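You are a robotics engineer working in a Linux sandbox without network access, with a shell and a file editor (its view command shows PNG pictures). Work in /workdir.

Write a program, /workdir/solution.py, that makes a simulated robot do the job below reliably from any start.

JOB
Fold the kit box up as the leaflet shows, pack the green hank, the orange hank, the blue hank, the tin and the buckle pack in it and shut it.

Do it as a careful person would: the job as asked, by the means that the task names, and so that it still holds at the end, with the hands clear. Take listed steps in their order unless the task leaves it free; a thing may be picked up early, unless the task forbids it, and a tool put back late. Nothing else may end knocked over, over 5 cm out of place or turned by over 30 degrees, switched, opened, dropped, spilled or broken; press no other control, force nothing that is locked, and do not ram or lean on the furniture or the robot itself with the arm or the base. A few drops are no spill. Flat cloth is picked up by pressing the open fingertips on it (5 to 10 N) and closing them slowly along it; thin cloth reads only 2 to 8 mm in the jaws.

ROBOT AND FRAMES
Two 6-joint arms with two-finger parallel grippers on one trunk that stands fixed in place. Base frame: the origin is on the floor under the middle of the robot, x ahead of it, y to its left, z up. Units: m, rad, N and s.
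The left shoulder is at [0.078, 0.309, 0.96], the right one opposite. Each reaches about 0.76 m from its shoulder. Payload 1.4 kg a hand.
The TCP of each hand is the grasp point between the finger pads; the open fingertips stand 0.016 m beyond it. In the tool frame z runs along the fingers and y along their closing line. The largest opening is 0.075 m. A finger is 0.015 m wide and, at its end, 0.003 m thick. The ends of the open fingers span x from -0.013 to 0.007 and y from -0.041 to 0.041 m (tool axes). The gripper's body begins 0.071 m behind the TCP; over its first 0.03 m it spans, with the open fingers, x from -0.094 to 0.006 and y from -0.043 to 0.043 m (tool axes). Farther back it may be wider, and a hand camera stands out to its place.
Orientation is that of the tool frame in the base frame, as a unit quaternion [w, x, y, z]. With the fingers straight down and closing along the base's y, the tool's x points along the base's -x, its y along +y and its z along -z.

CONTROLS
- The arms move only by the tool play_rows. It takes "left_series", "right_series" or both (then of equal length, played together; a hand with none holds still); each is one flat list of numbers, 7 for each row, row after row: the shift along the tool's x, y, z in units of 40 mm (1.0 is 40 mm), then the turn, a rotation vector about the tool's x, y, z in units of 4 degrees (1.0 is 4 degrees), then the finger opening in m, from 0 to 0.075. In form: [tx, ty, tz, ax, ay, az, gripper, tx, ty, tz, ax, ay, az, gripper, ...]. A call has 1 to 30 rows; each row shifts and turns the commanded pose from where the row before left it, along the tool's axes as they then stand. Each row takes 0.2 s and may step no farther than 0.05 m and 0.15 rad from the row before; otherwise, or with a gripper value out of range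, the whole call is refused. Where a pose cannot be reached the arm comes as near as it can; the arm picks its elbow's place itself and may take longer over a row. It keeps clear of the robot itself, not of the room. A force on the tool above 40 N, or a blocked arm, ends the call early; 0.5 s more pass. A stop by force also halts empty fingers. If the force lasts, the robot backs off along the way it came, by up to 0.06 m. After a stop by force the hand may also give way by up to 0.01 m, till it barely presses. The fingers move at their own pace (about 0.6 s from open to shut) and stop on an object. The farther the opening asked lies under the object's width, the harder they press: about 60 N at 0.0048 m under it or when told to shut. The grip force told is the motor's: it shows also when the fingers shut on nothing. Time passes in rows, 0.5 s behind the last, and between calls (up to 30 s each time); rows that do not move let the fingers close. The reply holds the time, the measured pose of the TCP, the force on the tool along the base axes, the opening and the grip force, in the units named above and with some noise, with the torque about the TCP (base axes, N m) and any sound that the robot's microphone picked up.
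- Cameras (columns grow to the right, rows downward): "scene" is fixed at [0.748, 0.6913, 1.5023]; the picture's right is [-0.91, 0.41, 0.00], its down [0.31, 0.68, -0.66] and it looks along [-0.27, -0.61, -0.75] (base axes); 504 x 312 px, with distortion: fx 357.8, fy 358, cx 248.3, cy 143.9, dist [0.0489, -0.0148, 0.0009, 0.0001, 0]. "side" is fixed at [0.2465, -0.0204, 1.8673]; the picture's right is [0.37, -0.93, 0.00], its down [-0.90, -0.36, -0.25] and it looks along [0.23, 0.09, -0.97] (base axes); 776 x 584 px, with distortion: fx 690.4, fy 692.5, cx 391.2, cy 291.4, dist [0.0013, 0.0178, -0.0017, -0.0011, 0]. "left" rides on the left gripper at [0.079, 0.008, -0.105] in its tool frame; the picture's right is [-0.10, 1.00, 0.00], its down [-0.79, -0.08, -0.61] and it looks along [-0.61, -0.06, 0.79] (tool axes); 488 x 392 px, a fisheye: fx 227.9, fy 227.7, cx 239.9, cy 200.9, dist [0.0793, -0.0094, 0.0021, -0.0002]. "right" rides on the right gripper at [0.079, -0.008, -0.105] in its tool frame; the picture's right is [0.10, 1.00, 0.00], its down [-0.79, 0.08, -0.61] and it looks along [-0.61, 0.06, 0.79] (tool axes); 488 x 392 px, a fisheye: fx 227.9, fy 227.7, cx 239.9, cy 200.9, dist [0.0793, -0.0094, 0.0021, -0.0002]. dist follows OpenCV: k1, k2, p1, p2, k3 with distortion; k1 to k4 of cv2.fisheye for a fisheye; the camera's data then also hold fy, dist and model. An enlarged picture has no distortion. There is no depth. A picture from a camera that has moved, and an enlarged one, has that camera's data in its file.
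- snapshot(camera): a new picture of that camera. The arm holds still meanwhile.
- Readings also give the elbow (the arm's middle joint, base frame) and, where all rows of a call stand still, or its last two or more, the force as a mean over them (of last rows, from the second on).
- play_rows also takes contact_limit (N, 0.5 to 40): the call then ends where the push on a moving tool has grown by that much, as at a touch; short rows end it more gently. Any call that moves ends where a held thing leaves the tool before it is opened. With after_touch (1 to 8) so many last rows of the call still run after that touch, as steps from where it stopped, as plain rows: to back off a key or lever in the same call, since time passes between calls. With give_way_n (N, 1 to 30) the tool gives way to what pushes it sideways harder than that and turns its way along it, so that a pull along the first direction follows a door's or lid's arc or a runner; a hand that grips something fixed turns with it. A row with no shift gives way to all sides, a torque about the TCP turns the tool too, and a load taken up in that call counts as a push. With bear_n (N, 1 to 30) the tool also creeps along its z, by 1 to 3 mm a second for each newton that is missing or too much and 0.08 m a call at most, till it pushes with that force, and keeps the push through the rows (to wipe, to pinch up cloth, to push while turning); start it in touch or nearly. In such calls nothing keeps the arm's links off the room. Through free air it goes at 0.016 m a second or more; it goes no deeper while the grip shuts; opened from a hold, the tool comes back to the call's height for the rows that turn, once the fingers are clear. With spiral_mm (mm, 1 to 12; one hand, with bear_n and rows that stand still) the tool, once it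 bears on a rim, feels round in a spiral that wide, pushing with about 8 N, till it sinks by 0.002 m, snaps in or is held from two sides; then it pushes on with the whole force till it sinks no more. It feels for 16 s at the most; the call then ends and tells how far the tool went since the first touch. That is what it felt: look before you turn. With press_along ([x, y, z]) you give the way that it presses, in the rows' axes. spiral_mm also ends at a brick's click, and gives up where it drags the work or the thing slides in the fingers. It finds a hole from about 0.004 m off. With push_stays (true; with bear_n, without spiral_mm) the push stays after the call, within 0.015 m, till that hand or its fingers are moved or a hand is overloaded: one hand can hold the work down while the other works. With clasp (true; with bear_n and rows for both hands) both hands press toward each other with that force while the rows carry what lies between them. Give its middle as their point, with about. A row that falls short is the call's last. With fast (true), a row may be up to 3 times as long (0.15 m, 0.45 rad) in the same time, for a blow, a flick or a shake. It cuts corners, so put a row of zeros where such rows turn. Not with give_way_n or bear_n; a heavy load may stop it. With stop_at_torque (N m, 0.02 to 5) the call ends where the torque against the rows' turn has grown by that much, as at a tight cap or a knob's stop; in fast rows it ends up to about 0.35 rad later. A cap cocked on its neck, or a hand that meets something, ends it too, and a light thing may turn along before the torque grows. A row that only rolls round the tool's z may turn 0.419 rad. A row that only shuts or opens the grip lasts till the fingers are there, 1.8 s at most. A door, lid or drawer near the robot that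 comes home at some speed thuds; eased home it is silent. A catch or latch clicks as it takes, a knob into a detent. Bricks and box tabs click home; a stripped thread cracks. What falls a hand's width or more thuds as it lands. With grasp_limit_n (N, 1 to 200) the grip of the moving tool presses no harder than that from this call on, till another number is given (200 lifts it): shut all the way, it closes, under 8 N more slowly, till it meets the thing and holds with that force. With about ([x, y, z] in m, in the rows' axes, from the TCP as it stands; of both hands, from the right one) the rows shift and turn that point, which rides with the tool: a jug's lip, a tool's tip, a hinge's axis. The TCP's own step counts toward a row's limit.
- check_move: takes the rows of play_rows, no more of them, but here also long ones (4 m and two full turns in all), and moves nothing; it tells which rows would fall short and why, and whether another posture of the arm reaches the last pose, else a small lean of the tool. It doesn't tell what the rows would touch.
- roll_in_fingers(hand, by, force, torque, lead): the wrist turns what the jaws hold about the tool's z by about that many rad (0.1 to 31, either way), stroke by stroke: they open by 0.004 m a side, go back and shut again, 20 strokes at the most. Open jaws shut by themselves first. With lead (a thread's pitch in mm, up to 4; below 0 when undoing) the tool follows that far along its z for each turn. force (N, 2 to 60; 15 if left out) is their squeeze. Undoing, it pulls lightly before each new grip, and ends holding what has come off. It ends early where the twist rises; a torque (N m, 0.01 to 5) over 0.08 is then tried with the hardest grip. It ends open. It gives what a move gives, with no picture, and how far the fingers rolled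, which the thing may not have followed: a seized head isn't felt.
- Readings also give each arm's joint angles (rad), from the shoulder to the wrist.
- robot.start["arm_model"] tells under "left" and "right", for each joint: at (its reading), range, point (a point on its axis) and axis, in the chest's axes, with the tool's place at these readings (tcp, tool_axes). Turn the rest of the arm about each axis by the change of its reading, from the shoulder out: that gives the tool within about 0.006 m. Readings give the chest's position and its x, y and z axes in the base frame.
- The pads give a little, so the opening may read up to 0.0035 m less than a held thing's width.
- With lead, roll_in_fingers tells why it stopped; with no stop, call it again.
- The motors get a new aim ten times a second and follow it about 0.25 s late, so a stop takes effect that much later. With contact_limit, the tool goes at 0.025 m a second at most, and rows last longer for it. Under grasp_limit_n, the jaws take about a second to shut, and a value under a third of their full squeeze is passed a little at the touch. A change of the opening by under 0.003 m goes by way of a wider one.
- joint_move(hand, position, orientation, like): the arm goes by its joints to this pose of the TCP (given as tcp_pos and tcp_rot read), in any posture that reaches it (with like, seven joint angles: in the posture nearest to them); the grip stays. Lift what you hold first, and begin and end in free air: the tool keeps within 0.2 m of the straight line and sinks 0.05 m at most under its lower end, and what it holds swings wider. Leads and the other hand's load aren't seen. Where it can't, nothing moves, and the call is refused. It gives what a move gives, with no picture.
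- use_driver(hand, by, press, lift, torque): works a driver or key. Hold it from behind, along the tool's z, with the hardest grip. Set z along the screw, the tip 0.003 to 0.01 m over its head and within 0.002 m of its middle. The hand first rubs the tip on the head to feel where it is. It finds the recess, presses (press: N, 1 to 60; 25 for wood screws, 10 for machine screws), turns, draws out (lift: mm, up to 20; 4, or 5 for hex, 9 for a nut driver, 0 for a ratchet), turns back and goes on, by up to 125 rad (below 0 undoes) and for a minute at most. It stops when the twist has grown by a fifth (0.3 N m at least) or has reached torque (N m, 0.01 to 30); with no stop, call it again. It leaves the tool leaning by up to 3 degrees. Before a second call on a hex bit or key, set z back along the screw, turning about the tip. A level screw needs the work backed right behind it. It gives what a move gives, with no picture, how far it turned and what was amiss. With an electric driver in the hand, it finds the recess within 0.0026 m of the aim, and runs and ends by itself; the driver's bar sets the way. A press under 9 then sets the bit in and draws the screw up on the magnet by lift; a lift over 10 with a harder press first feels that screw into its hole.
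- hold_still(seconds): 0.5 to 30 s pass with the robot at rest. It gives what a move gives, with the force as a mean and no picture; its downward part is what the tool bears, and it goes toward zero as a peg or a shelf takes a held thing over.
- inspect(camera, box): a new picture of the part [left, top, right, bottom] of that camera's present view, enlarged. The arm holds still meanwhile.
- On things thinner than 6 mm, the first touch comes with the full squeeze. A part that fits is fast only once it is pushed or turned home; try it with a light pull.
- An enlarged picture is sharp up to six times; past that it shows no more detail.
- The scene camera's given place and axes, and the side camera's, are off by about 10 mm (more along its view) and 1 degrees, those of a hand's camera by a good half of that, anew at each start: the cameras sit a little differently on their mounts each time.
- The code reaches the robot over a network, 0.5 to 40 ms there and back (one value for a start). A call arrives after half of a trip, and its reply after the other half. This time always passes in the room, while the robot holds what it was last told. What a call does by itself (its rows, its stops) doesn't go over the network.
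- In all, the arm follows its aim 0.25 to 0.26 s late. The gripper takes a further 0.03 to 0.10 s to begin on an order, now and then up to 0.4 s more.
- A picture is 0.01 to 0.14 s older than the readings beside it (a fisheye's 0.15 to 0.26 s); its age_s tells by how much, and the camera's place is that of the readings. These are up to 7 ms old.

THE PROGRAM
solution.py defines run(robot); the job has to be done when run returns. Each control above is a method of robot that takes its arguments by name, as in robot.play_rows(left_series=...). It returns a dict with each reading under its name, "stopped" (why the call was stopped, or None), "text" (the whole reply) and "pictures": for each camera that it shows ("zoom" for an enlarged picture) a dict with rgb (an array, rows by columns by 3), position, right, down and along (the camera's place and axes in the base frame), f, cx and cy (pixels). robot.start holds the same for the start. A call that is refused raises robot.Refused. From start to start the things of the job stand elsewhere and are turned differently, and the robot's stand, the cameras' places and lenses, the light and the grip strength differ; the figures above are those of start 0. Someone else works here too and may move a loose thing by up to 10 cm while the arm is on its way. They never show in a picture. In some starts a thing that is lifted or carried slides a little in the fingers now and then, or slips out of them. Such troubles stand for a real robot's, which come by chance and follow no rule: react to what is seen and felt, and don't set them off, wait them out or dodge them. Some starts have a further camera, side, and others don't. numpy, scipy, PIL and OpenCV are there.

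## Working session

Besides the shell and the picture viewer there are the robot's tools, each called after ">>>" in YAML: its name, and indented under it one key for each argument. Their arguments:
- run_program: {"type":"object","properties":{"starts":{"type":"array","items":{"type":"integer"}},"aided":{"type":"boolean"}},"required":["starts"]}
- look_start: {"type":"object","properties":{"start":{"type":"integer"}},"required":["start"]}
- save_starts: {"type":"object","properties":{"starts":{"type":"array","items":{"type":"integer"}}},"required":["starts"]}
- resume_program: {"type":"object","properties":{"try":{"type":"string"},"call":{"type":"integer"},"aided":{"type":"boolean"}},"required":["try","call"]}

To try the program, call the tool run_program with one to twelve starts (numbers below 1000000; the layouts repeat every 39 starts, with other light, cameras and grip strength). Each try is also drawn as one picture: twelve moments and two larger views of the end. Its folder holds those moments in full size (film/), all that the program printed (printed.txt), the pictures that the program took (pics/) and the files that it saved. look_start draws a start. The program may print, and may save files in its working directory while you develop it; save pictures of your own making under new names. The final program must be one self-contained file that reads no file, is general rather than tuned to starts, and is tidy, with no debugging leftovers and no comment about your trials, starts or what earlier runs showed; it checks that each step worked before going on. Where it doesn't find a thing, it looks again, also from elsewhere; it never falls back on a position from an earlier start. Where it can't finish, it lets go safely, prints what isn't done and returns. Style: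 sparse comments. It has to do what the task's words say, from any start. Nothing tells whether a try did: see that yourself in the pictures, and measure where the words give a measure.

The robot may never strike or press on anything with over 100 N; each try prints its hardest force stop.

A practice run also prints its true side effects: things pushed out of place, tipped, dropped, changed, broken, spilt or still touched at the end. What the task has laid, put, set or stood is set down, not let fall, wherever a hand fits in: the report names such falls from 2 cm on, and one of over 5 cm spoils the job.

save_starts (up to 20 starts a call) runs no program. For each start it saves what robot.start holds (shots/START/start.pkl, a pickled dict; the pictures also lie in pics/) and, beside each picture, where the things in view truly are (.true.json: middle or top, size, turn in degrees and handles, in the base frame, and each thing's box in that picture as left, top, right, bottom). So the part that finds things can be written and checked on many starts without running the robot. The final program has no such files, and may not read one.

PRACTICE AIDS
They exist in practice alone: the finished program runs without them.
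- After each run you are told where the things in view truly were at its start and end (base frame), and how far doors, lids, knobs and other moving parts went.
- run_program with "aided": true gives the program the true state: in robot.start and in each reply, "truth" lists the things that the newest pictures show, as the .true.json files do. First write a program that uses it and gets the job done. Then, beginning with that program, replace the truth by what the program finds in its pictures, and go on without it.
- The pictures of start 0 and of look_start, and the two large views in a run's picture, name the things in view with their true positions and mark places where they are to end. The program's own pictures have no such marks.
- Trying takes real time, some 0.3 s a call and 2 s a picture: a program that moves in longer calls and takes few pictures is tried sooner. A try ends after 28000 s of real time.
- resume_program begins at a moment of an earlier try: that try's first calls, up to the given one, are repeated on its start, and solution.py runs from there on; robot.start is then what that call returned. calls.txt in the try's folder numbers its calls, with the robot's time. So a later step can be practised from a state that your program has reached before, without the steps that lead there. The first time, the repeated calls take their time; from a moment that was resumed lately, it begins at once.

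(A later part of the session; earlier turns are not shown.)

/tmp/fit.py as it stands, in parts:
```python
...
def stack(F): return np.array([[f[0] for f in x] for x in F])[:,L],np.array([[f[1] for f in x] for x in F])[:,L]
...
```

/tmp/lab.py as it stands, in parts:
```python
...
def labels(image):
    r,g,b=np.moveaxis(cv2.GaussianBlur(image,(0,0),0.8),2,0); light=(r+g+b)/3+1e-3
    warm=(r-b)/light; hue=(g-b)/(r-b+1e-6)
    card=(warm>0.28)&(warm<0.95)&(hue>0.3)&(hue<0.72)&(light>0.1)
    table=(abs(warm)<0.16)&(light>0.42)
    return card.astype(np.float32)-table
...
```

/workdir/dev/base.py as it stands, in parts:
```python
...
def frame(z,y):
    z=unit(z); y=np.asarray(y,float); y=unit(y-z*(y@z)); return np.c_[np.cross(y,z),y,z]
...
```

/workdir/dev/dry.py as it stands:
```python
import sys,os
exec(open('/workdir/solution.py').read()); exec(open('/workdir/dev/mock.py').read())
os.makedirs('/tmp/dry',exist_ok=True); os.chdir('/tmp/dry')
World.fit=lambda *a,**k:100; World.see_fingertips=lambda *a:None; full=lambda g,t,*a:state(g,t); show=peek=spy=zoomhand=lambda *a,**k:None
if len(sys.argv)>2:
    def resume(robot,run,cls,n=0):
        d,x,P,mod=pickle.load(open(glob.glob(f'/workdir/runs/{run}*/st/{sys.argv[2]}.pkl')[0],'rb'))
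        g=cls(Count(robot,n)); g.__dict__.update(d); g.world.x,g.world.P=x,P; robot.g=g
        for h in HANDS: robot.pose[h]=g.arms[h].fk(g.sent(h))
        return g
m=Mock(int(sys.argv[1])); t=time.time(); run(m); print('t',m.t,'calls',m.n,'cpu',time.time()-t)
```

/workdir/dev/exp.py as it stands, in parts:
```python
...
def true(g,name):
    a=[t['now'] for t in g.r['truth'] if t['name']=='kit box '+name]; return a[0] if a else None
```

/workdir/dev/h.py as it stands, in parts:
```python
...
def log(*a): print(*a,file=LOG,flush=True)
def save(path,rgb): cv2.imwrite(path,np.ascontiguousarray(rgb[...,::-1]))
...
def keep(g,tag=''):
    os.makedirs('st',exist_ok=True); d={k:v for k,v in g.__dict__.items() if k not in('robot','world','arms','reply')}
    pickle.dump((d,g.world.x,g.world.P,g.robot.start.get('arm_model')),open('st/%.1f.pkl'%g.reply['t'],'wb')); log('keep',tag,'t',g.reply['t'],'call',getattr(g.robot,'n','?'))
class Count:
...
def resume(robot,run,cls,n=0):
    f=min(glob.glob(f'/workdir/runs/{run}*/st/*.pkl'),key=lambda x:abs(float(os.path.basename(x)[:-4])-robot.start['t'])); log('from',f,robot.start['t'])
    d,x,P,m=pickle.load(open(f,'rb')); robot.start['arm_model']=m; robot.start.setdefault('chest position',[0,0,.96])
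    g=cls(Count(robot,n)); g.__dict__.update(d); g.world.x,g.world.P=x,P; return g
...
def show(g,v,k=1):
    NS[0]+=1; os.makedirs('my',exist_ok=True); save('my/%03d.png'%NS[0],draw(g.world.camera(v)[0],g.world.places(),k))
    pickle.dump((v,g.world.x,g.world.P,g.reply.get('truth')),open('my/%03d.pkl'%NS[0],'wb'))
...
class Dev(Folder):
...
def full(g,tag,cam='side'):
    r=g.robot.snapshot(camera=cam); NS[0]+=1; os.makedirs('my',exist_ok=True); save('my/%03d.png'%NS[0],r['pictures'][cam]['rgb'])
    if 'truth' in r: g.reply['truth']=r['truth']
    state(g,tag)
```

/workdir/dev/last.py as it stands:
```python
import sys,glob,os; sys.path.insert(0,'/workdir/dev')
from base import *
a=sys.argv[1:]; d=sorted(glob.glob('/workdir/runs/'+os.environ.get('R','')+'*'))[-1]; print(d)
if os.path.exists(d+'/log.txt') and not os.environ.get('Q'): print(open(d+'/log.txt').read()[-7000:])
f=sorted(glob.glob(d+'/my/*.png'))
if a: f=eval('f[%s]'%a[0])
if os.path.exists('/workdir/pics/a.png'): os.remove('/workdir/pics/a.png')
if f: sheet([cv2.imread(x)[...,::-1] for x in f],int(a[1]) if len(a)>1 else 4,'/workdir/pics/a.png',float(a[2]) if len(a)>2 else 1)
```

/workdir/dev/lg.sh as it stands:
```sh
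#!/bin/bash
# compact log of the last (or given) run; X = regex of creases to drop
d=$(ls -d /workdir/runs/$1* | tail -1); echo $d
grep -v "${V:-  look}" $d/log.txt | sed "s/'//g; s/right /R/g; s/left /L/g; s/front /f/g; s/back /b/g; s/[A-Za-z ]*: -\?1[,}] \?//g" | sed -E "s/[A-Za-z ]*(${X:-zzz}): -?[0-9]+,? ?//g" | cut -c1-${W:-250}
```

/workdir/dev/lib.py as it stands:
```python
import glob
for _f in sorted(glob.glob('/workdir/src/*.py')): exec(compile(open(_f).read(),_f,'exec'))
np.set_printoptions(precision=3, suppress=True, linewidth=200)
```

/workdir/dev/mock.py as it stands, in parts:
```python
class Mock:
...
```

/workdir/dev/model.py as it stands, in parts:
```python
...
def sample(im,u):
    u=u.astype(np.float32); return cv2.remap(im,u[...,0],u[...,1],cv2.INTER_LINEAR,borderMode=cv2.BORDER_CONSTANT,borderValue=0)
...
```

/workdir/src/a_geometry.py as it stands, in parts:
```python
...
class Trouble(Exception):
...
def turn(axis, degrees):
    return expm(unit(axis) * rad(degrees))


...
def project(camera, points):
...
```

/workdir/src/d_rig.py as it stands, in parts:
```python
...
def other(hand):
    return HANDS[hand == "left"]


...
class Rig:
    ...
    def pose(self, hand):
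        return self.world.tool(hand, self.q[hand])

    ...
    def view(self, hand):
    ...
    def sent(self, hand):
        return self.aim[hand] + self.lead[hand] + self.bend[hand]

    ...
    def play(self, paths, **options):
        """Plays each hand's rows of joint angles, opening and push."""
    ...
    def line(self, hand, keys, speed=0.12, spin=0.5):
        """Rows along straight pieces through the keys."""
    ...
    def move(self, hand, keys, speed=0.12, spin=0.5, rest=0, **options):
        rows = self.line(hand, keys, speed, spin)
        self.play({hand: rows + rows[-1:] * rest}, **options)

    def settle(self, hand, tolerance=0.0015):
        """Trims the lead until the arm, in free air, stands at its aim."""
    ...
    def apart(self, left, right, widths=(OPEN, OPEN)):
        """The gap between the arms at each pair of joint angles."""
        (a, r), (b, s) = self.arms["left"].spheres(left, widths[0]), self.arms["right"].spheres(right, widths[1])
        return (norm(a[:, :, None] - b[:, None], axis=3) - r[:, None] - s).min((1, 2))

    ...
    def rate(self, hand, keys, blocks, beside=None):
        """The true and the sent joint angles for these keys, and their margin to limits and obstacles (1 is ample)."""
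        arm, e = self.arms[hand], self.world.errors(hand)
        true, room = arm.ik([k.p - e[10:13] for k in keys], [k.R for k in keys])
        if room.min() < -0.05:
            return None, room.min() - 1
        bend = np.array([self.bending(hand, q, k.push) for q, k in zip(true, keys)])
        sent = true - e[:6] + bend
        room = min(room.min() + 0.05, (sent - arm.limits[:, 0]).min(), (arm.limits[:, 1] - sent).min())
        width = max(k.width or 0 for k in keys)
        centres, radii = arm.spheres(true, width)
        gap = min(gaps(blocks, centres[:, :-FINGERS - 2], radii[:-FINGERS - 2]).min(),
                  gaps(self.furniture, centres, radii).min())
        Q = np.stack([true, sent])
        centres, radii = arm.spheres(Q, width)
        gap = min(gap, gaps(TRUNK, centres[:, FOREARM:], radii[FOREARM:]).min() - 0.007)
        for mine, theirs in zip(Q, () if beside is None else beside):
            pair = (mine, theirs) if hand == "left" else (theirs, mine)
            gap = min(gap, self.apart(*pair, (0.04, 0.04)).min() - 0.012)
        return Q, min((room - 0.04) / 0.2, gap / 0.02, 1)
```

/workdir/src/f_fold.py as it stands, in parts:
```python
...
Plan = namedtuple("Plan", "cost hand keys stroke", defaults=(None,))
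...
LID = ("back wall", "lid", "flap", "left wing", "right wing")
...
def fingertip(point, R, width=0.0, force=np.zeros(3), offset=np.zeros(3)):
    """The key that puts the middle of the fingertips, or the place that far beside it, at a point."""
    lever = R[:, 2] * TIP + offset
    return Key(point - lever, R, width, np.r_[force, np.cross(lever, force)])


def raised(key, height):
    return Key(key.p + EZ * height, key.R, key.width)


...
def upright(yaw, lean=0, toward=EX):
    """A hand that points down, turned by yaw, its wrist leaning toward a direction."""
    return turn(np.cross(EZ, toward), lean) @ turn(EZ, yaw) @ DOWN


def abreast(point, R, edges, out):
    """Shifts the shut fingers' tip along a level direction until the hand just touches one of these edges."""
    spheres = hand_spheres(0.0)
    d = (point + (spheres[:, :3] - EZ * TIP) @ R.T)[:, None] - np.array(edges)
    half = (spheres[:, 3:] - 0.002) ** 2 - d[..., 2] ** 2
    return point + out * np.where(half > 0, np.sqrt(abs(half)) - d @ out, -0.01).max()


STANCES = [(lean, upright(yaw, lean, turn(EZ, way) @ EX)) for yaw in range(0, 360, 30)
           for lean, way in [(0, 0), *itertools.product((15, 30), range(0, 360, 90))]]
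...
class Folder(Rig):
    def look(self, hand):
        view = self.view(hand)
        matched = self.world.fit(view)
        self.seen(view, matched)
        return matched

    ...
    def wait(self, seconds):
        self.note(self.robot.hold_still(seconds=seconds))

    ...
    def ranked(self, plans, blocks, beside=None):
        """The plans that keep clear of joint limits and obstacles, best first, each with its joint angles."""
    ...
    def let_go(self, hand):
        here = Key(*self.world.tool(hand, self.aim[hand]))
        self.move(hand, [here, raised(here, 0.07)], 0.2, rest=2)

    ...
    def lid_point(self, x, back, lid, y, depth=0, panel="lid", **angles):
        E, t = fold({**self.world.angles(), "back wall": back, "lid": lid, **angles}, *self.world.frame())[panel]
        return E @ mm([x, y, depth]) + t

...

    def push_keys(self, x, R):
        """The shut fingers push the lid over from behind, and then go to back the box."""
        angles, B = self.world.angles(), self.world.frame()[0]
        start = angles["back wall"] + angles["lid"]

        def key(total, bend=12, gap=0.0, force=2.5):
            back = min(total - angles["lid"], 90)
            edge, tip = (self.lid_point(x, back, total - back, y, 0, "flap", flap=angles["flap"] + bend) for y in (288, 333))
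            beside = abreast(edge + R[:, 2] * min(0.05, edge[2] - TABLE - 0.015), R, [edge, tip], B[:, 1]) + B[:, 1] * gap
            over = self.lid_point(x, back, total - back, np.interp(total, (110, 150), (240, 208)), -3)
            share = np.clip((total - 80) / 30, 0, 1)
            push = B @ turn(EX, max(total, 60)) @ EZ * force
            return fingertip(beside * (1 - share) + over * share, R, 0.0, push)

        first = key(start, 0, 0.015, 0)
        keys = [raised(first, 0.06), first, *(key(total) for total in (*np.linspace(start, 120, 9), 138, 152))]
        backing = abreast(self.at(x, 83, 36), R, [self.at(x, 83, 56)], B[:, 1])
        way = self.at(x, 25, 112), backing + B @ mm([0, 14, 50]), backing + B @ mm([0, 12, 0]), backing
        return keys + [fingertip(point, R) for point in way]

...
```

```bash
cd /workdir; grep -c . runs/073*/log.txt; grep keep runs/073*/log.txt | head -8; python3 - <<'EOF'
s=open('src/f_fold.py').read()
a=s.index('    def push_keys(')
s=s[:a]+'''    def lid_key(self, x, R, total, force=2.0):
        """The shut fingers on the lid, with the back wall upright."""
        point = self.lid_point(x, 90, total - 90, np.interp(total, (110, 150), (240, 199)))
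        return fingertip(point, R, 0.0, self.world.frame()[0] @ turn(EX, total) @ EZ * force)

    def push_keys(self, x, R):
        """The shut fingers push the lid over from behind."""
        angles, B = self.world.angles(), self.world.frame()[0]
        start = angles["back wall"] + angles["lid"]

        def key(total, bend=25, gap=0.0, force=2.5):
            back = min(total - angles["lid"], 90)
            edge, tip = (self.lid_point(x, back, total - back, y, 0, "flap", flap=angles["flap"] + bend) for y in (288, 333))
            beside = abreast(edge + R[:, 2] * min(0.04, edge[2] - TABLE - 0.015), R, [edge, tip], B[:, 1]) + B[:, 1] * gap
            share = np.clip((total - 80) / 30, 0, 1)
            point = beside * (1 - share) + self.lid_point(x, back, total - back, 240) * share
            return fingertip(point, R, 0.0, B @ turn(EX, max(total, 60)) @ EZ * force)

        first = key(start, 0, 0.015, 0)
        keys = [raised(first, 0.06), first, *map(key, np.linspace(start, 110, 8))]
        return keys + [self.lid_key(x, R, total) for total in (124, 138, 156, 180)]

    def tuck_keys(self, x, R, total=156):
        """The shut fingers hold the tray by its front wall; then they fold the flap in."""
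        B = self.world.frame()[0]

        def on_flap(total, flap, gap=0):
            force = B @ turn(EX, total + flap) @ EZ * max(0, flap - 65) / 16
            return fingertip(self.lid_point(x, 90, total - 90, 313, -1 - gap, "flap", flap=flap), R, 0.0, force)

        def at(y, z, force=(0, 0)):
            return fingertip(self.at(x, y, z), R, 0.0, B @ [0, *force])

        keys = [at(-78, 57, (6, -18)), at(-80, 62), at(-135, 110), on_flap(total, 55, 20)]
        return keys + [*(on_flap(total, flap) for flap in (60, 85, 112)), at(-62, 68, (4, 0)), at(-90, 78), at(-130, 90)]

    def lid_plans(self):
        """One hand's way to hold the tray and tuck the flap, and the other's to push the lid over."""
        B, blocks, found = self.world.frame()[0], self.blocks(*LID), []
        tucks = [Plan(abs(lean - 33) / 30 + abs(x) / 100 + abs(way) / 80 + abs(np.sin(rad(yaw))), hand,
                      partial(self.tuck_keys, x, B @ upright(yaw, lean, turn(EZ, way) @ -EY)))
                 for hand in HANDS for x in (0, -30, 30) for lean in (25, 33, 42) for way in (0, -30, 30)
                 for yaw in (0, -30, 30, 150, 180, 210)]
        for tuck, Q in itertools.islice(self.ranked(tucks, blocks), 12):
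            hand, x = other(tuck.hand), tuck.keys.args[0]
            pushes = [Plan(2 * norm(B.T @ R[:, 2] - [0, -0.4, -0.9]) + abs(R[:, 1] @ B[:, 0]) + abs(shift) / 50,
                           hand, partial(self.push_keys, x + shift, R)) for _, R in STANCES for shift in (0, -25, 25)]
            for push, _ in itertools.islice(self.ranked(pushes, blocks, Q[:, [0] * 12 + [6, 7]]), 1):
                found.append((tuck, push))
            if len(found) == 2:
                break
        if not found:
            raise Trouble("no way to reach the lid with both hands")
        return min(found, key=lambda plans: sum(plan.cost for plan in plans))

    def press(self, plan):
        """Lands a hand softly on the first key of its plan."""
        pressed = plan.keys()[0]
        self.move(plan.hand, [raised(pressed, 0.008)], 0.15, rest=1)
        self.settle(plan.hand)
        self.move(plan.hand, [raised(pressed, 0), pressed])

    def lid_angle(self, hand):
        """The lid's slope, as told by the fingers that rest on it."""
        _, y, z = self.world.frame()[0].T @ (self.tip(hand) - self.at(0, 81.5, 54.5))
        return deg(np.arctan2(z, y)) % 360

    def shut_lid(self):
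        tuck, push = self.lid_plans()
        front, rear, on_lid = tuck.hand, push.hand, partial(self.lid_key, *push.keys.args)
        log("lid", front, tuck.cost, tuck.keys.args[0], push.cost, push.keys.args)
        self.go({front: raised(tuck.keys()[0], 0.06), rear: push.keys()[0]})
        self.look(rear)
        self.look(front)
        self.press(tuck)
        self.trace("hold", None)
        self.move(rear, push.keys()[1:-2], 0.1)
        self.trace("pushed", None)
        self.move(front, tuck.keys()[1:3], 0.15)
        self.move(rear, [on_lid(147), on_lid(156)], 0.06, rest=1)
        log(self.lid_angle(rear))
        self.trace("lower", None)
        keys = tuck.keys(self.lid_angle(rear))
        self.move(front, keys[3:5], 0.08)
        self.trace("touch", None)
        self.move(front, keys[5:7], 0.04, rest=1)
        self.trace("in", None)
        self.play({front: self.line(front, keys[7:8], 0.02), rear: self.line(rear, [on_lid(170, 5)], 0.02)})
        log(self.lid_angle(rear))
        self.trace("tucked", None)
        self.move(front, keys[8:])
        self.trace("out", None)
        self.move(rear, [on_lid(181, 10)], 0.04, rest=15)
        log(self.lid_angle(rear))
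        self.trace("pressed", None)
        self.let_go(rear)
        self.trace("done", None)
'''
open('src/f_fold.py','w').write(s)
EOF
cat > solution.py <<'EOF'
exec(open('/workdir/dev/h.py').read())
class D(Dev):
    def trace(s,tag,h,*a):
        full(s,tag,'scene'); show(s,s.view('right')); keep(s)
def run(robot):
    g=resume(robot,'073',D,364)
    try:
        g.let_go('right'); g.shut_lid(); g.wait(20); g.trace('later',None)
    except Trouble as e: log(e)
EOF
ls runs/073*/st; python3 dev/dry.py 10 $(ls runs/073*/st | sed -n 2p | sed 's/.pkl//') | grep -v '^keep\|look'| cut -c1-150
```

```text
45
keep  t 687.8 call 357
keep  t 690.8 call 361
keep  t 700.7 call 371
keep  t 702.1 call 374
keep  t 703.9 call 377
keep  t 707.5 call 380
keep  t 709.6 call 383
keep  t 710.6 call 386
687.8.pkl
690.8.pkl
700.7.pkl
702.1.pkl
703.9.pkl
707.5.pkl
709.6.pkl
710.6.pkl
712.4.pkl
714.4.pkl
715.6.pkl
716.6.pkl
717.5.pkl
718.5.pkl
720.3.pkl
725.3.pkl
728.7.pkl
749.3.pkl
lid right 0.0 0 1.0492012311428947 (0, array([[-0.5  , -0.866, -0.   ],
       [-0.75 ,  0.433, -0.5  ],
       [ 0.433, -0.25 , -0.866]]))
9 hold L tip -2 283 91 | miss 0 0 -0 | F 0 0 0 | w 0.0 g 0 R tip 0 -78 57 | miss 0 -0 0 | F 0 0 0 | w 0.0 g 0 
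14 pushed L tip -0 25 107 | miss -0 0 -0 | F 0 0 0 | w 0.0 g 0 R tip 0 -78 57 | miss 0 -0 0 | F 0 0 0 | w 0.0 g 0 
154.6689078376292
18 lower L tip -0 23 82 | miss 0 -0 0 | F 0 0 0 | w 0.0 g 0 R tip -0 -135 110 | miss 0 -0 0 | F 0 0 0 | w 0.0 g 0 
19 touch L tip -0 23 82 | miss 0 -0 0 | F 0 0 0 | w 0.0 g 0 R tip -0 -79 108 | miss -0 0 -0 | F 0 0 0 | w 0.0 g 0 
20 in L tip -0 23 82 | miss 0 -0 0 | F 0 0 0 | w 0.0 g 0 R tip -0 -61 95 | miss -0 0 0 | F 0 0 0 | w 0.0 g 0 
168.67118086880944
22 tucked L tip 0 18 67 | miss 0 0 -0 | F 0 0 0 | w 0.0 g 0 R tip 0 -62 68 | miss -0 -0 -0 | F 0 0 0 | w 0.0 g 0 
24 out L tip 0 18 67 | miss 0 0 -0 | F 0 0 0 | w 0.0 g 0 R tip 0 -130 90 | miss -0 -0 0 | F 0 0 0 | w 0.0 g 0 
179.6684282944221
28 pressed L tip 0 17 55 | miss -0 0 0 | F 0 0 0 | w 0.0 g 0 R tip 0 -130 90 | miss -0 -0 0 | F 0 0 0 | w 0.0 g 0 
30 done L tip 0 17 125 | miss -0 0 0 | F 0 0 0 | w 0.0 g 0 R tip 0 -130 90 | miss -0 -0 0 | F 0 0 0 | w 0.0 g 0 
50 later L tip 0 17 125 | miss -0 0 0 | F 0 0 0 | w 0.0 g 0 R tip 0 -130 90 | miss -0 -0 0 | F 0 0 0 | w 0.0 g 0 
t 49.5 calls 13 cpu 1.6820058822631836
```

```bash
cd /workdir; cat > /tmp/t.py <<'EOF'
import sys,os
exec(open('/workdir/dev/h.py').read()); exec(open('/workdir/dev/mock.py').read())
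def load(run,t,start=10):
    d,x,P,mod=pickle.load(open(glob.glob(f'/workdir/runs/{run}*/st/{t}.pkl')[0],'rb'))
    m=Mock(start); g=Dev(Count(m,0)); g.__dict__.update(d); g.world.x,g.world.P=x,P; m.g=g
    for h in HANDS: m.pose[h]=g.arms[h].fk(g.sent(h))
    return g
EOF
cp /tmp/t.py dev/ld.py; cat >> /tmp/t.py <<'EOF'
g=load('073','690.8'); B=g.world.frame()[0]; blocks=g.blocks(*LID)
Q,m=g.rate('right',g.tuck_keys(0,B@upright(0,33,-EY)),blocks); print(m)
for lean in(15,30):
  ks=g.push_keys(0,upright(0,lean,EY))
  print([round(g.rate('left',[k],blocks)[1],2) for k in ks]); print([round(g.rate('left',[k],blocks,Q[:,[i]])[1],2) for k,i in zip(ks,[0]*12+[6,7])])
EOF
python3 /tmp/t.py
```

```text
1
[1, 1, 1, 1, 1, 1, 1, 1, 1, 1, 1, 1, 1, 1]
[1, 1, 1, 1, 1, 1, 1, 1, 1, 1, 1, 1, np.float64(-0.2), np.float64(-0.48)]
[1, 1, 1, 1, 1, 1, 1, 1, 1, 1, 1, 1, 1, 1]
[1, 1, 1, 1, 1, 1, 1, 1, 1, 1, 1, 1, np.float64(0.27), np.float64(0.08)]
```

```bash
cd /workdir; python3 - <<'EOF'
s=open('src/d_rig.py').read()
s=s.replace('''            pair = (mine, theirs) if hand == "left" else (theirs, mine)
            gap = min(gap, self.apart(*pair, (0.04, 0.04)).min() - 0.012)''','''            order = 1 if hand == "left" else -1
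            gap = min(gap, self.apart(*(mine, theirs)[::order], (min(width, 0.05), 0)[::order]).min() - 0.012)''')
open('src/d_rig.py','w').write(s)
EOF
python3 /tmp/t.py; python3 dev/dry.py 10 690.8 | grep -v '^keep\|look'| cut -c1-150 | head -3; sed -i 's/D,364/D,361/' solution.py
```

```text
1
[1, 1, 1, 1, 1, 1, 1, 1, 1, 1, 1, 1, 1, 1]
[1, 1, 1, 1, 1, 1, 1, 1, 1, 1, 1, 1, np.float64(0.98), np.float64(0.73)]
[1, 1, 1, 1, 1, 1, 1, 1, 1, 1, 1, 1, 1, 1]
[1, 1, 1, 1, 1, 1, 1, 1, 1, 1, 1, 1, 1, 1]
lid right 0.0 0 0.3066243812182217 (0, array([[-1.   , -0.   , -0.   ],
       [ 0.   ,  0.866, -0.5  ],
       [ 0.   , -0.5  , -0.866]]))
```

>>> resume_program:
  try: "073_start10"
  call: 361
  aided: true

```text
start 10: the program ran to its end; ended at 744 s after 38 calls; force stops 0; side effects: none; picture: runs/074_start10/film.png
truly, at the start (base frame, m): kit box middle [0.41, -0.068, 0.741], turned 4.0 degrees; green hank middle [0.61, -0.254, 0.75], turned 169.0 degrees; kit box inside top [0.41, -0.066, 0.743], turned 4.0 degrees; orange hank middle [0.394, -0.451, 0.75], turned 175.0 degrees; blue hank middle [0.473, 0.386, 0.75], turned 14.0 degrees; tin middle [0.353, -0.39, 0.749], turned 160.0 degrees; buckle pack middle [0.289, 0.377, 0.749], turned -29.0 degrees; cord end fuser plug middle [0.28, 0.553, 0.83], turned 180.0 degrees; kit box left front ear middle [0.29, -0.185, 0.741], turned to -0.0 degrees (shut 90.0, open 0.0); kit box inner wall middle [0.422, -0.235, 0.741], turned to -0.0 degrees (shut 90.0, open 0.0); kit box wall top middle [0.42, -0.206, 0.741], turned to -0.0 degrees (shut 90.0, open 0.0); top right parts cabinet drawer middle [0.495, 0.665, 0.904], slid to 0.0 (shut 0.0, open 0.125); kit box front wall middle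 [0.418, -0.176, 0.741], turned to -0.0 degrees (shut 90.0, open 0.0); middle right parts cabinet drawer middle [0.495, 0.665, 0.84], slid to 0.0 (shut 0.0, open 0.125); kit box left side middle [0.282, -0.078, 0.741], turned to 0.0 degrees (shut 90.0, open 0.0); cord end fuser cord middle [0.279, 0.641, 0.76]
truly, at the end (base frame, m): kit box middle [0.417, -0.052, 0.741], turned 4.0 degrees; green hank middle [0.61, -0.254, 0.75], turned 169.0 degrees; kit box inside top [0.416, -0.051, 0.743], turned 4.0 degrees; orange hank middle [0.394, -0.451, 0.75], turned 175.0 degrees; blue hank middle [0.473, 0.386, 0.75], turned 14.0 degrees; tin middle [0.353, -0.39, 0.749], turned 160.0 degrees; buckle pack middle [0.289, 0.377, 0.749], turned -29.0 degrees; kit box wall top middle [0.422, -0.131, 0.795], turned to 87.0 degrees (shut 90.0, open 0.0); kit box lid middle [0.416, -0.045, 0.792], turned to 94.3 degrees (shut 90.0, open 0.0); kit box front wall middle [0.422, -0.134, 0.768], turned to 89.5 degrees (shut 90.0, open 0.0); kit box inner wall middle [0.422, -0.127, 0.769], turned to 92.2 degrees (shut 90.0, open 0.0); kit box lid flap middle [0.421, -0.122, 0.767], turned to 85.5 degrees (shut 90.0, open 0.0); kit box left front ear middle [0.35, -0.136, 0.768], turned to 89.6 degrees (shut 90.0, open 0.0); kit box back wall middle [0.411, 0.03, 0.768], turned to 87.9 degrees (shut 90.0, open 0.0); kit box right lid wing middle [0.511, -0.042, 0.771], turned to 95.7 degrees (shut 90.0, open 0.0); kit box right back ear middle [0.483, 0.03, 0.767], turned to 91.4 degrees (shut 90.0, open 0.0)
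truly, parts that move: kit box left front ear turns from 90 (shut) to 0 (open) degrees: -0 at the start, -0 to 90.9 on the way, 89.6 at the end; kit box inner wall turns from 90 (shut) to 0 (open) degrees: -0 at the start, -0 to 92.2 on the way, 92.2 at the end; kit box wall top turns from 90 (shut) to 0 (open) degrees: -0 at the start, -0 to 87.3 on the way, 87 at the end; top right parts cabinet drawer slides from 0 (shut) to 125 (open) mm: 0 at the start, 0 to 0 on the way, 0 at the end; kit box front wall turns from 90 (shut) to 0 (open) degrees: -0 at the start, -0 to 90.5 on the way, 89.5 at the end; middle right parts cabinet drawer slides from 0 (shut) to 125 (open) mm: 0 at the start, 0 to 0 on the way, 0 at the end; kit box left side turns from 90 (shut) to 0 (open) degrees: 0 at the start, 0 to 89.1 on the way, 89.1 at the end; kit box right front ear turns from 90 (shut) to 0 (open) degrees: 89.6 at the start, 89.6 to 89.6 on the way, 89.6 at the end
```

```bash
cd /workdir; X='ear|side|wall top|inner wall|fwall|wing' W=300 V='^keep' dev/lg.sh; Q=1 python3 dev/last.py '3::2' 5 0.8
```

```text
/workdir/runs/074_start10
from /workdir/runs/073_start10/st/690.8.pkl 691.2
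lid R0.0 0 0.3066243812182217 (0, array([[-1.   , -0.   , -0.   ],
       [ 0.   ,  0.866, -0.5  ],
       [ 0.   , -0.5  , -0.866]]))
  look 1 L0.94 {bwall: 19,flap: 43,} [408.656 -52.18    5.213]
  look 2 R0.82 {bwall: 19,flap: 43,} [408.198 -52.582   5.139]
701 hold L tip -4 309 91 | miss 3 0 0 | F -0 1 1 | w 0.0 g 0 R tip -3 -76 53 | miss 3 -2 4 | F 3 -5 18 | w 0.1 g 24 {lid flap: 44,lid: -2,} [(0.42, -0.06, 4.0, 0)]
707 pushed L tip -2 21 110 | miss 2 4 -3 | F -0 2 4 | w 0.0 g 0 R tip -3 -76 53 | miss 3 -2 4 | F 3 -4 19 | w 0.1 g 24 {lid: 47,lid flap: 63,bwall: 91} [(0.42, -0.06, 4.0, 0)]
154.02816656359775
711 lower L tip -3 18 85 | miss 3 5 -3 | F 1 1 4 | w 0.0 g 0 R tip -4 -136 108 | miss 4 1 2 | F -0 0 -2 | w 0.1 g 23 {lid: 64, lid flap: 63, bwall: 91,} [(0.42, -0.06, 4.0, 0)]
712 touch L tip -3 19 85 | miss 3 5 -3 | F 1 1 4 | w 0.0 g 0 R tip -2 -79 109 | miss 2 0 1 | F 2 -0 2 | w 0.1 g 24 {lid: 64, lid flap: 63,bwall: 91,} [(0.42, -0.06, 4.0, 0)]
714 in L tip -2 20 84 | miss 2 4 -2 | F -0 1 4 | w 0.0 g 0 R tip -3 -60 94 | miss 3 -0 2 | F 2 -3 2 | w 0.1 g 24 {lid flap: 105, lid: 66,bwall: 89,} [(0.42, -0.059, 4.0, 0)]
179.89002935853185
716 tucked L tip -6 23 55 | miss 6 -4 13 | F 0 2 4 | w 0.0 g 0 R tip -3 -52 71 | miss 3 -10 -3 | F -2 0 2 | w 0.1 g 24 {lid: 93,lid flap: 87,bwall: 88,} [(0.417, -0.052, 4.0, 0)]
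717 out L tip -6 23 55 | miss 6 -4 13 | F 0 1 4 | w 0.0 g 0 R tip -2 -129 89 | miss 2 -1 1 | F -0 1 -3 | w 0.1 g 24 {lid: 93, bwall: 88,lid flap: 86,} [(0.417, -0.052, 4.0, 0)]
184.9416673771739
721 pressed L tip -7 23 49 | miss 7 -6 5 | F 1 0 13 | w 0.0 g 0 R tip -2 -129 89 | miss 2 -1 1 | F 0 0 -2 | w 0.1 g 24 {lid: 94, bwall: 88,lid flap: 86,} [(0.417, -0.052, 4.0, 0)]
724 done L tip 1 19 123 | miss -1 -1 2 | F -0 1 -2 | w 0.0 g 0 R tip -1 -129 89 | miss 1 -1 1 | F 0 1 -2 | w 0.1 g 24 {lid: 94,lid flap: 86,bwall: 88,} [(0.417, -0.052, 4.0, 0)]
744 later L tip 1 18 125 | miss -1 -1 -0 | F -0 -0 -2 | w 0.0 g 0 R tip -0 -130 91 | miss 0 -0 -1 | F 0 1 -2 | w 0.1 g 24 {lid: 94,lid flap: 86,bwall: 88,} [(0.417, -0.052, 4.0, 0)]
/workdir/runs/074_start10
```

View /workdir/pics/a.png

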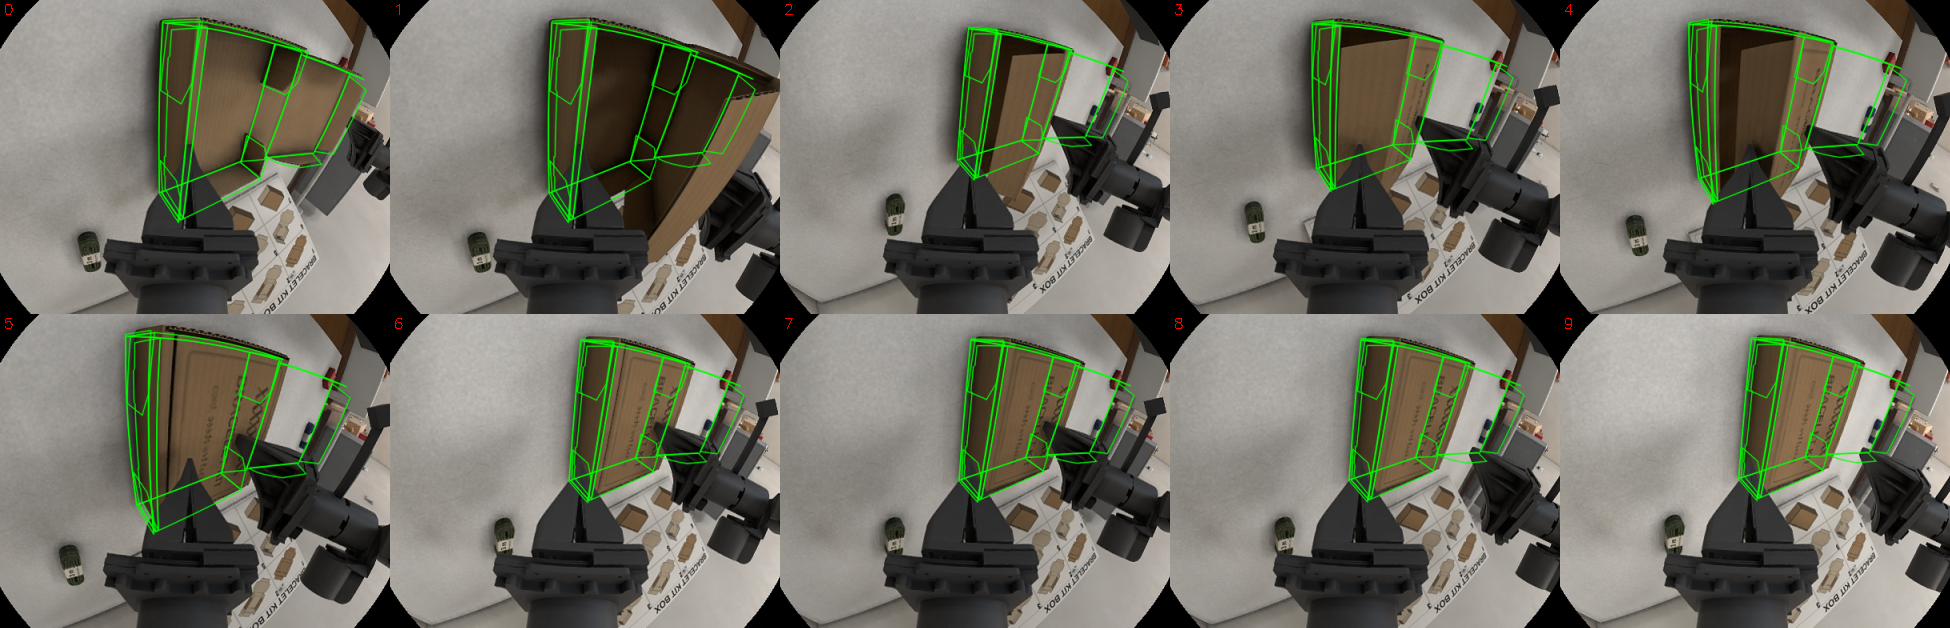

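```bash
cd /workdir; cp -r src /tmp/src_0417; python3 - <<'EOF'
import json,glob,pickle
for n in range(39):
    T={}
    for f in glob.glob(f'/workdir/shots/{n}/pics/*.true.json'):
        d=json.load(open(f)); d=d if isinstance(d,list) else d.get('things',d)
        for t in d: T[t['name']]=t
    s=pickle.load(open(f'/workdir/shots/{n}/start.pkl','rb'))
    if n==0: print(list(T)); print(T['tin'],T['green hank'],T['buckle pack'])
    b=T['kit box']
    print(n,'S' if 'side' in s['pictures'] else '-','%.2f %.2f %4.0f'%(*b['centre'][:2],b['yaw']),'|',' '.join('%s %.2f %.2f'%(k[:2],*T[k]['centre'][:2]) for k in('green hank','orange hank','tin','blue hank','buckle pack') if k in T))
EOF
```

```text
['kit box', 'green hank', 'kit box inside', 'orange hank', 'blue hank', 'tin', 'buckle pack', 'cord end fuser plug', 'charging pad plug', 'kit box left front ear', 'cord end fuser cord', 'kit box lid flap', 'kit box left side', 'kit box left lid wing', 'kit box wall top', 'kit box front wall']
{'name': 'tin', 'centre': [0.575, -0.369, 0.749], 'size': [0.041, 0.041, 0.018], 'yaw': -84.0, 'tilt': 0, 'foot_top_z': [0.74, 0.758], 'box': [-15, 244, -1, 258]} {'name': 'green hank', 'centre': [0.458, -0.31, 0.75], 'size': [0.093, 0.028, 0.02], 'yaw': 135.0, 'tilt': 0, 'foot_top_z': [0.74, 0.76], 'box': [-28, 211, -15, 236]} {'name': 'buckle pack', 'centre': [0.365, 0.397, 0.749], 'size': [0.052, 0.036, 0.018], 'yaw': -157.0, 'tilt': 0, 'foot_top_z': [0.74, 0.758], 'box': [192, 147, 229, 189]}
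0 S 0.48 -0.03    5 | gr 0.46 -0.31 or 0.44 -0.42 ti 0.57 -0.37 bl 0.59 0.38 bu 0.36 0.40
1 S 0.51 0.04   19 | gr 0.58 -0.30 or 0.43 -0.27 ti 0.64 -0.23 bl 0.35 0.37 bu 0.56 0.41
2 S 0.49 -0.03  -14 | gr 0.43 -0.33 or 0.52 -0.46 ti 0.42 -0.49 bl 0.38 0.38 bu 0.45 0.37
3 S 0.45 -0.04    2 | gr 0.39 -0.37 or 0.49 -0.46 ti 0.60 -0.36 bl 0.47 0.36 bu 0.63 0.28
4 S 0.46 0.02   27 | gr 0.48 -0.23 or 0.43 -0.34 ti 0.52 -0.39 bl 0.59 0.44 bu 0.69 0.39
5 S 0.46 -0.01   32 | gr 0.45 -0.26 or 0.68 -0.22 ti 0.56 -0.31 bl 0.50 0.49 bu 0.39 0.40
6 S 0.30 0.00  163 | gr 0.33 -0.42 or 0.52 -0.23 ti 0.34 -0.36 bl 0.32 0.38 bu 0.43 0.28
7 S 0.38 0.02   31 | gr 0.28 -0.21 or 0.37 -0.31 ti 0.50 -0.32 bl 0.32 0.49 bu 0.55 0.38
8 S 0.46 -0.06   10 | gr 0.45 -0.34 or 0.35 -0.33 ti 0.58 -0.29 bl 0.46 0.35 bu 0.34 0.42
9 S 0.47 -0.10  -16 | gr 0.54 -0.42 or 0.39 -0.46 ti 0.63 -0.30 bl 0.44 0.32 bu 0.38 0.23
10 S 0.41 -0.07    4 | gr 0.61 -0.25 or 0.39 -0.45 ti 0.35 -0.39 bl 0.47 0.39 bu 0.29 0.38
11 S 0.42 0.01  -23 | gr 0.30 -0.31 or 0.38 -0.27 ti 0.53 -0.32 bl 0.35 0.39 bu 0.63 0.42
12 S 0.45 -0.14   12 | gr 0.35 -0.41 or 0.64 -0.36 ti 0.43 -0.44 bl 0.53 0.33 bu 0.60 0.23
13 S 0.39 0.07 -176 | gr 0.34 -0.45 or 0.49 -0.32 ti 0.46 -0.43 bl 0.44 0.30 bu 0.48 0.38
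14 S 0.42 0.00   27 | gr 0.34 -0.29 or 0.51 -0.33 ti 0.32 -0.41 bl 0.45 0.42 bu 0.57 0.41
15 S 0.39 -0.07   -8 | gr 0.38 -0.35 or 0.31 -0.48 ti 0.55 -0.29 bl 0.31 0.31 bu 0.47 0.36
16 S 0.40 -0.12   26 | gr 0.55 -0.42 or 0.35 -0.42 ti 0.45 -0.40 bl 0.46 0.30 bu 0.49 0.21
17 S 0.36 -0.15    8 | gr 0.25 -0.47 or 0.48 -0.39 ti 0.40 -0.42 bl 0.31 0.29 bu 0.26 0.40
18 S 0.47 -0.06  -26 | gr 0.66 -0.34 or 0.52 -0.34 ti 0.46 -0.33 bl 0.38 0.31 bu 0.53 0.38
19 S 0.40 -0.03  -20 | gr 0.26 -0.31 or 0.39 -0.33 ti 0.50 -0.37 bl 0.39 0.38 bu 0.30 0.31
20 S 0.45 0.01   27 | gr 0.39 -0.25 or 0.41 -0.37 ti 0.52 -0.33 bl 0.47 0.44 bu 0.62 0.40
21 S 0.46 -0.04   -8 | gr 0.39 -0.31 or 0.29 -0.32 ti 0.43 -0.45 bl 0.33 0.34 bu 0.64 0.28
22 S 0.40 -0.06   18 | gr 0.30 -0.33 or 0.55 -0.32 ti 0.45 -0.37 bl 0.43 0.34 bu 0.54 0.25
23 S 0.40 -0.07  -26 | gr 0.33 -0.43 or 0.57 -0.28 ti 0.40 -0.35 bl 0.26 0.25 bu 0.36 0.41
24 S 0.30 -0.06  -21 | gr 0.26 -0.40 or 0.35 -0.34 ti 0.43 -0.46 bl 0.27 0.33 bu 0.53 0.32
25 S 0.49 -0.09   22 | gr 0.61 -0.35 or 0.39 -0.34 ti 0.51 -0.37 bl 0.49 0.34 bu 0.63 0.28
26 S 0.31 0.04    9 | gr 0.34 -0.29 or 0.34 -0.39 ti 0.51 -0.22 bl 0.20 0.42 bu 0.34 0.44
27 S 0.46 0.00   13 | gr 0.35 -0.28 or 0.53 -0.33 ti 0.64 -0.27 bl 0.38 0.40 bu 0.52 0.36
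28 S 0.46 -0.10   17 | gr 0.40 -0.51 or 0.57 -0.40 ti 0.37 -0.40 bl 0.50 0.35 bu 0.54 0.25
29 S 0.45 0.02    6 | gr 0.42 -0.26 or 0.42 -0.39 ti 0.51 -0.34 bl 0.68 0.36 bu 0.44 0.48
30 S 0.36 -0.04  -28 | gr 0.27 -0.40 or 0.34 -0.33 ti 0.59 -0.26 bl 0.28 0.29 bu 0.43 0.34
31 S 0.35 -0.06  -13 | gr 0.41 -0.42 or 0.27 -0.39 ti 0.37 -0.31 bl 0.29 0.34 bu 0.59 0.27
32 S 0.50 0.06 -178 | gr 0.45 -0.37 or 0.55 -0.49 ti 0.59 -0.41 bl 0.37 0.25 bu 0.64 0.32
33 S 0.49 -0.07  -19 | gr 0.56 -0.31 or 0.48 -0.42 ti 0.69 -0.28 bl 0.68 0.38 bu 0.49 0.39
34 S 0.40 -0.01   18 | gr 0.41 -0.35 or 0.46 -0.34 ti 0.67 -0.33 bl 0.37 0.39 bu 0.46 0.33
35 S 0.36 0.08  -14 | gr 0.26 -0.27 or 0.40 -0.29 ti 0.47 -0.21 bl 0.28 0.45 bu 0.37 0.48
36 S 0.48 0.11  144 | gr 0.31 -0.37 or 0.33 -0.28 ti 0.51 -0.32 bl 0.35 0.33 bu 0.50 0.42
37 S 0.30 0.04  -12 | gr 0.46 -0.26 or 0.22 -0.25 ti 0.35 -0.30 bl 0.34 0.49 bu 0.50 0.39
38 S 0.45 -0.01   -4 | gr 0.45 -0.33 or 0.68 -0.33 ti 0.58 -0.30 bl 0.40 0.44 bu 0.69 0.31
```

```bash
cd /workdir; cat > dev/top.py <<'EOF'
import sys,json
exec(open('/workdir/dev/h.py').read())
def truth_of(n):
    T={}
    for f in glob.glob(f'/workdir/shots/{n}/pics/*.true.json'):
        d=json.load(open(f)); d=d if isinstance(d,list) else d.get('things',d)
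        for t in d: T[t['name']]=t
    return T
def start_of(n): return pickle.load(open(f'/workdir/shots/{n}/start.pkl','rb'))
def ortho(c,z=TABLE,res=.004):
    X,Y=np.meshgrid(np.arange(.95,.05,-res),np.arange(.75,-.75,-res),indexing='ij'); P=np.stack([X,Y,X*0+z],-1)
    u=project(c,P); u[(P-c['position'])@c['along']<.02]=-9; return sample(c['rgb'],u)
def sheet(ims,cols,path,labels=None):
    H=max(i.shape[0] for i in ims); W=max(i.shape[1] for i in ims); S=np.full((H*((len(ims)+cols-1)//cols),W*cols,3),255,np.uint8)
    for k,i in enumerate(ims):
        S[k//cols*H:k//cols*H+i.shape[0],k%cols*W:k%cols*W+i.shape[1]]=i; cv2.putText(S,str(labels[k] if labels else k),(k%cols*W+3,k//cols*H+14),0,.5,(255,0,0),1)
    save(path,S)
EOF
python3 - <<'EOF'
exec(open('/workdir/dev/top.py').read())
ns=list(range(0,39))[:30]
sheet([ortho(start_of(n)['pictures']['scene']) for n in ns],5,'/workdir/pics/a.png',ns)
EOF
```

```text
(no output)
```

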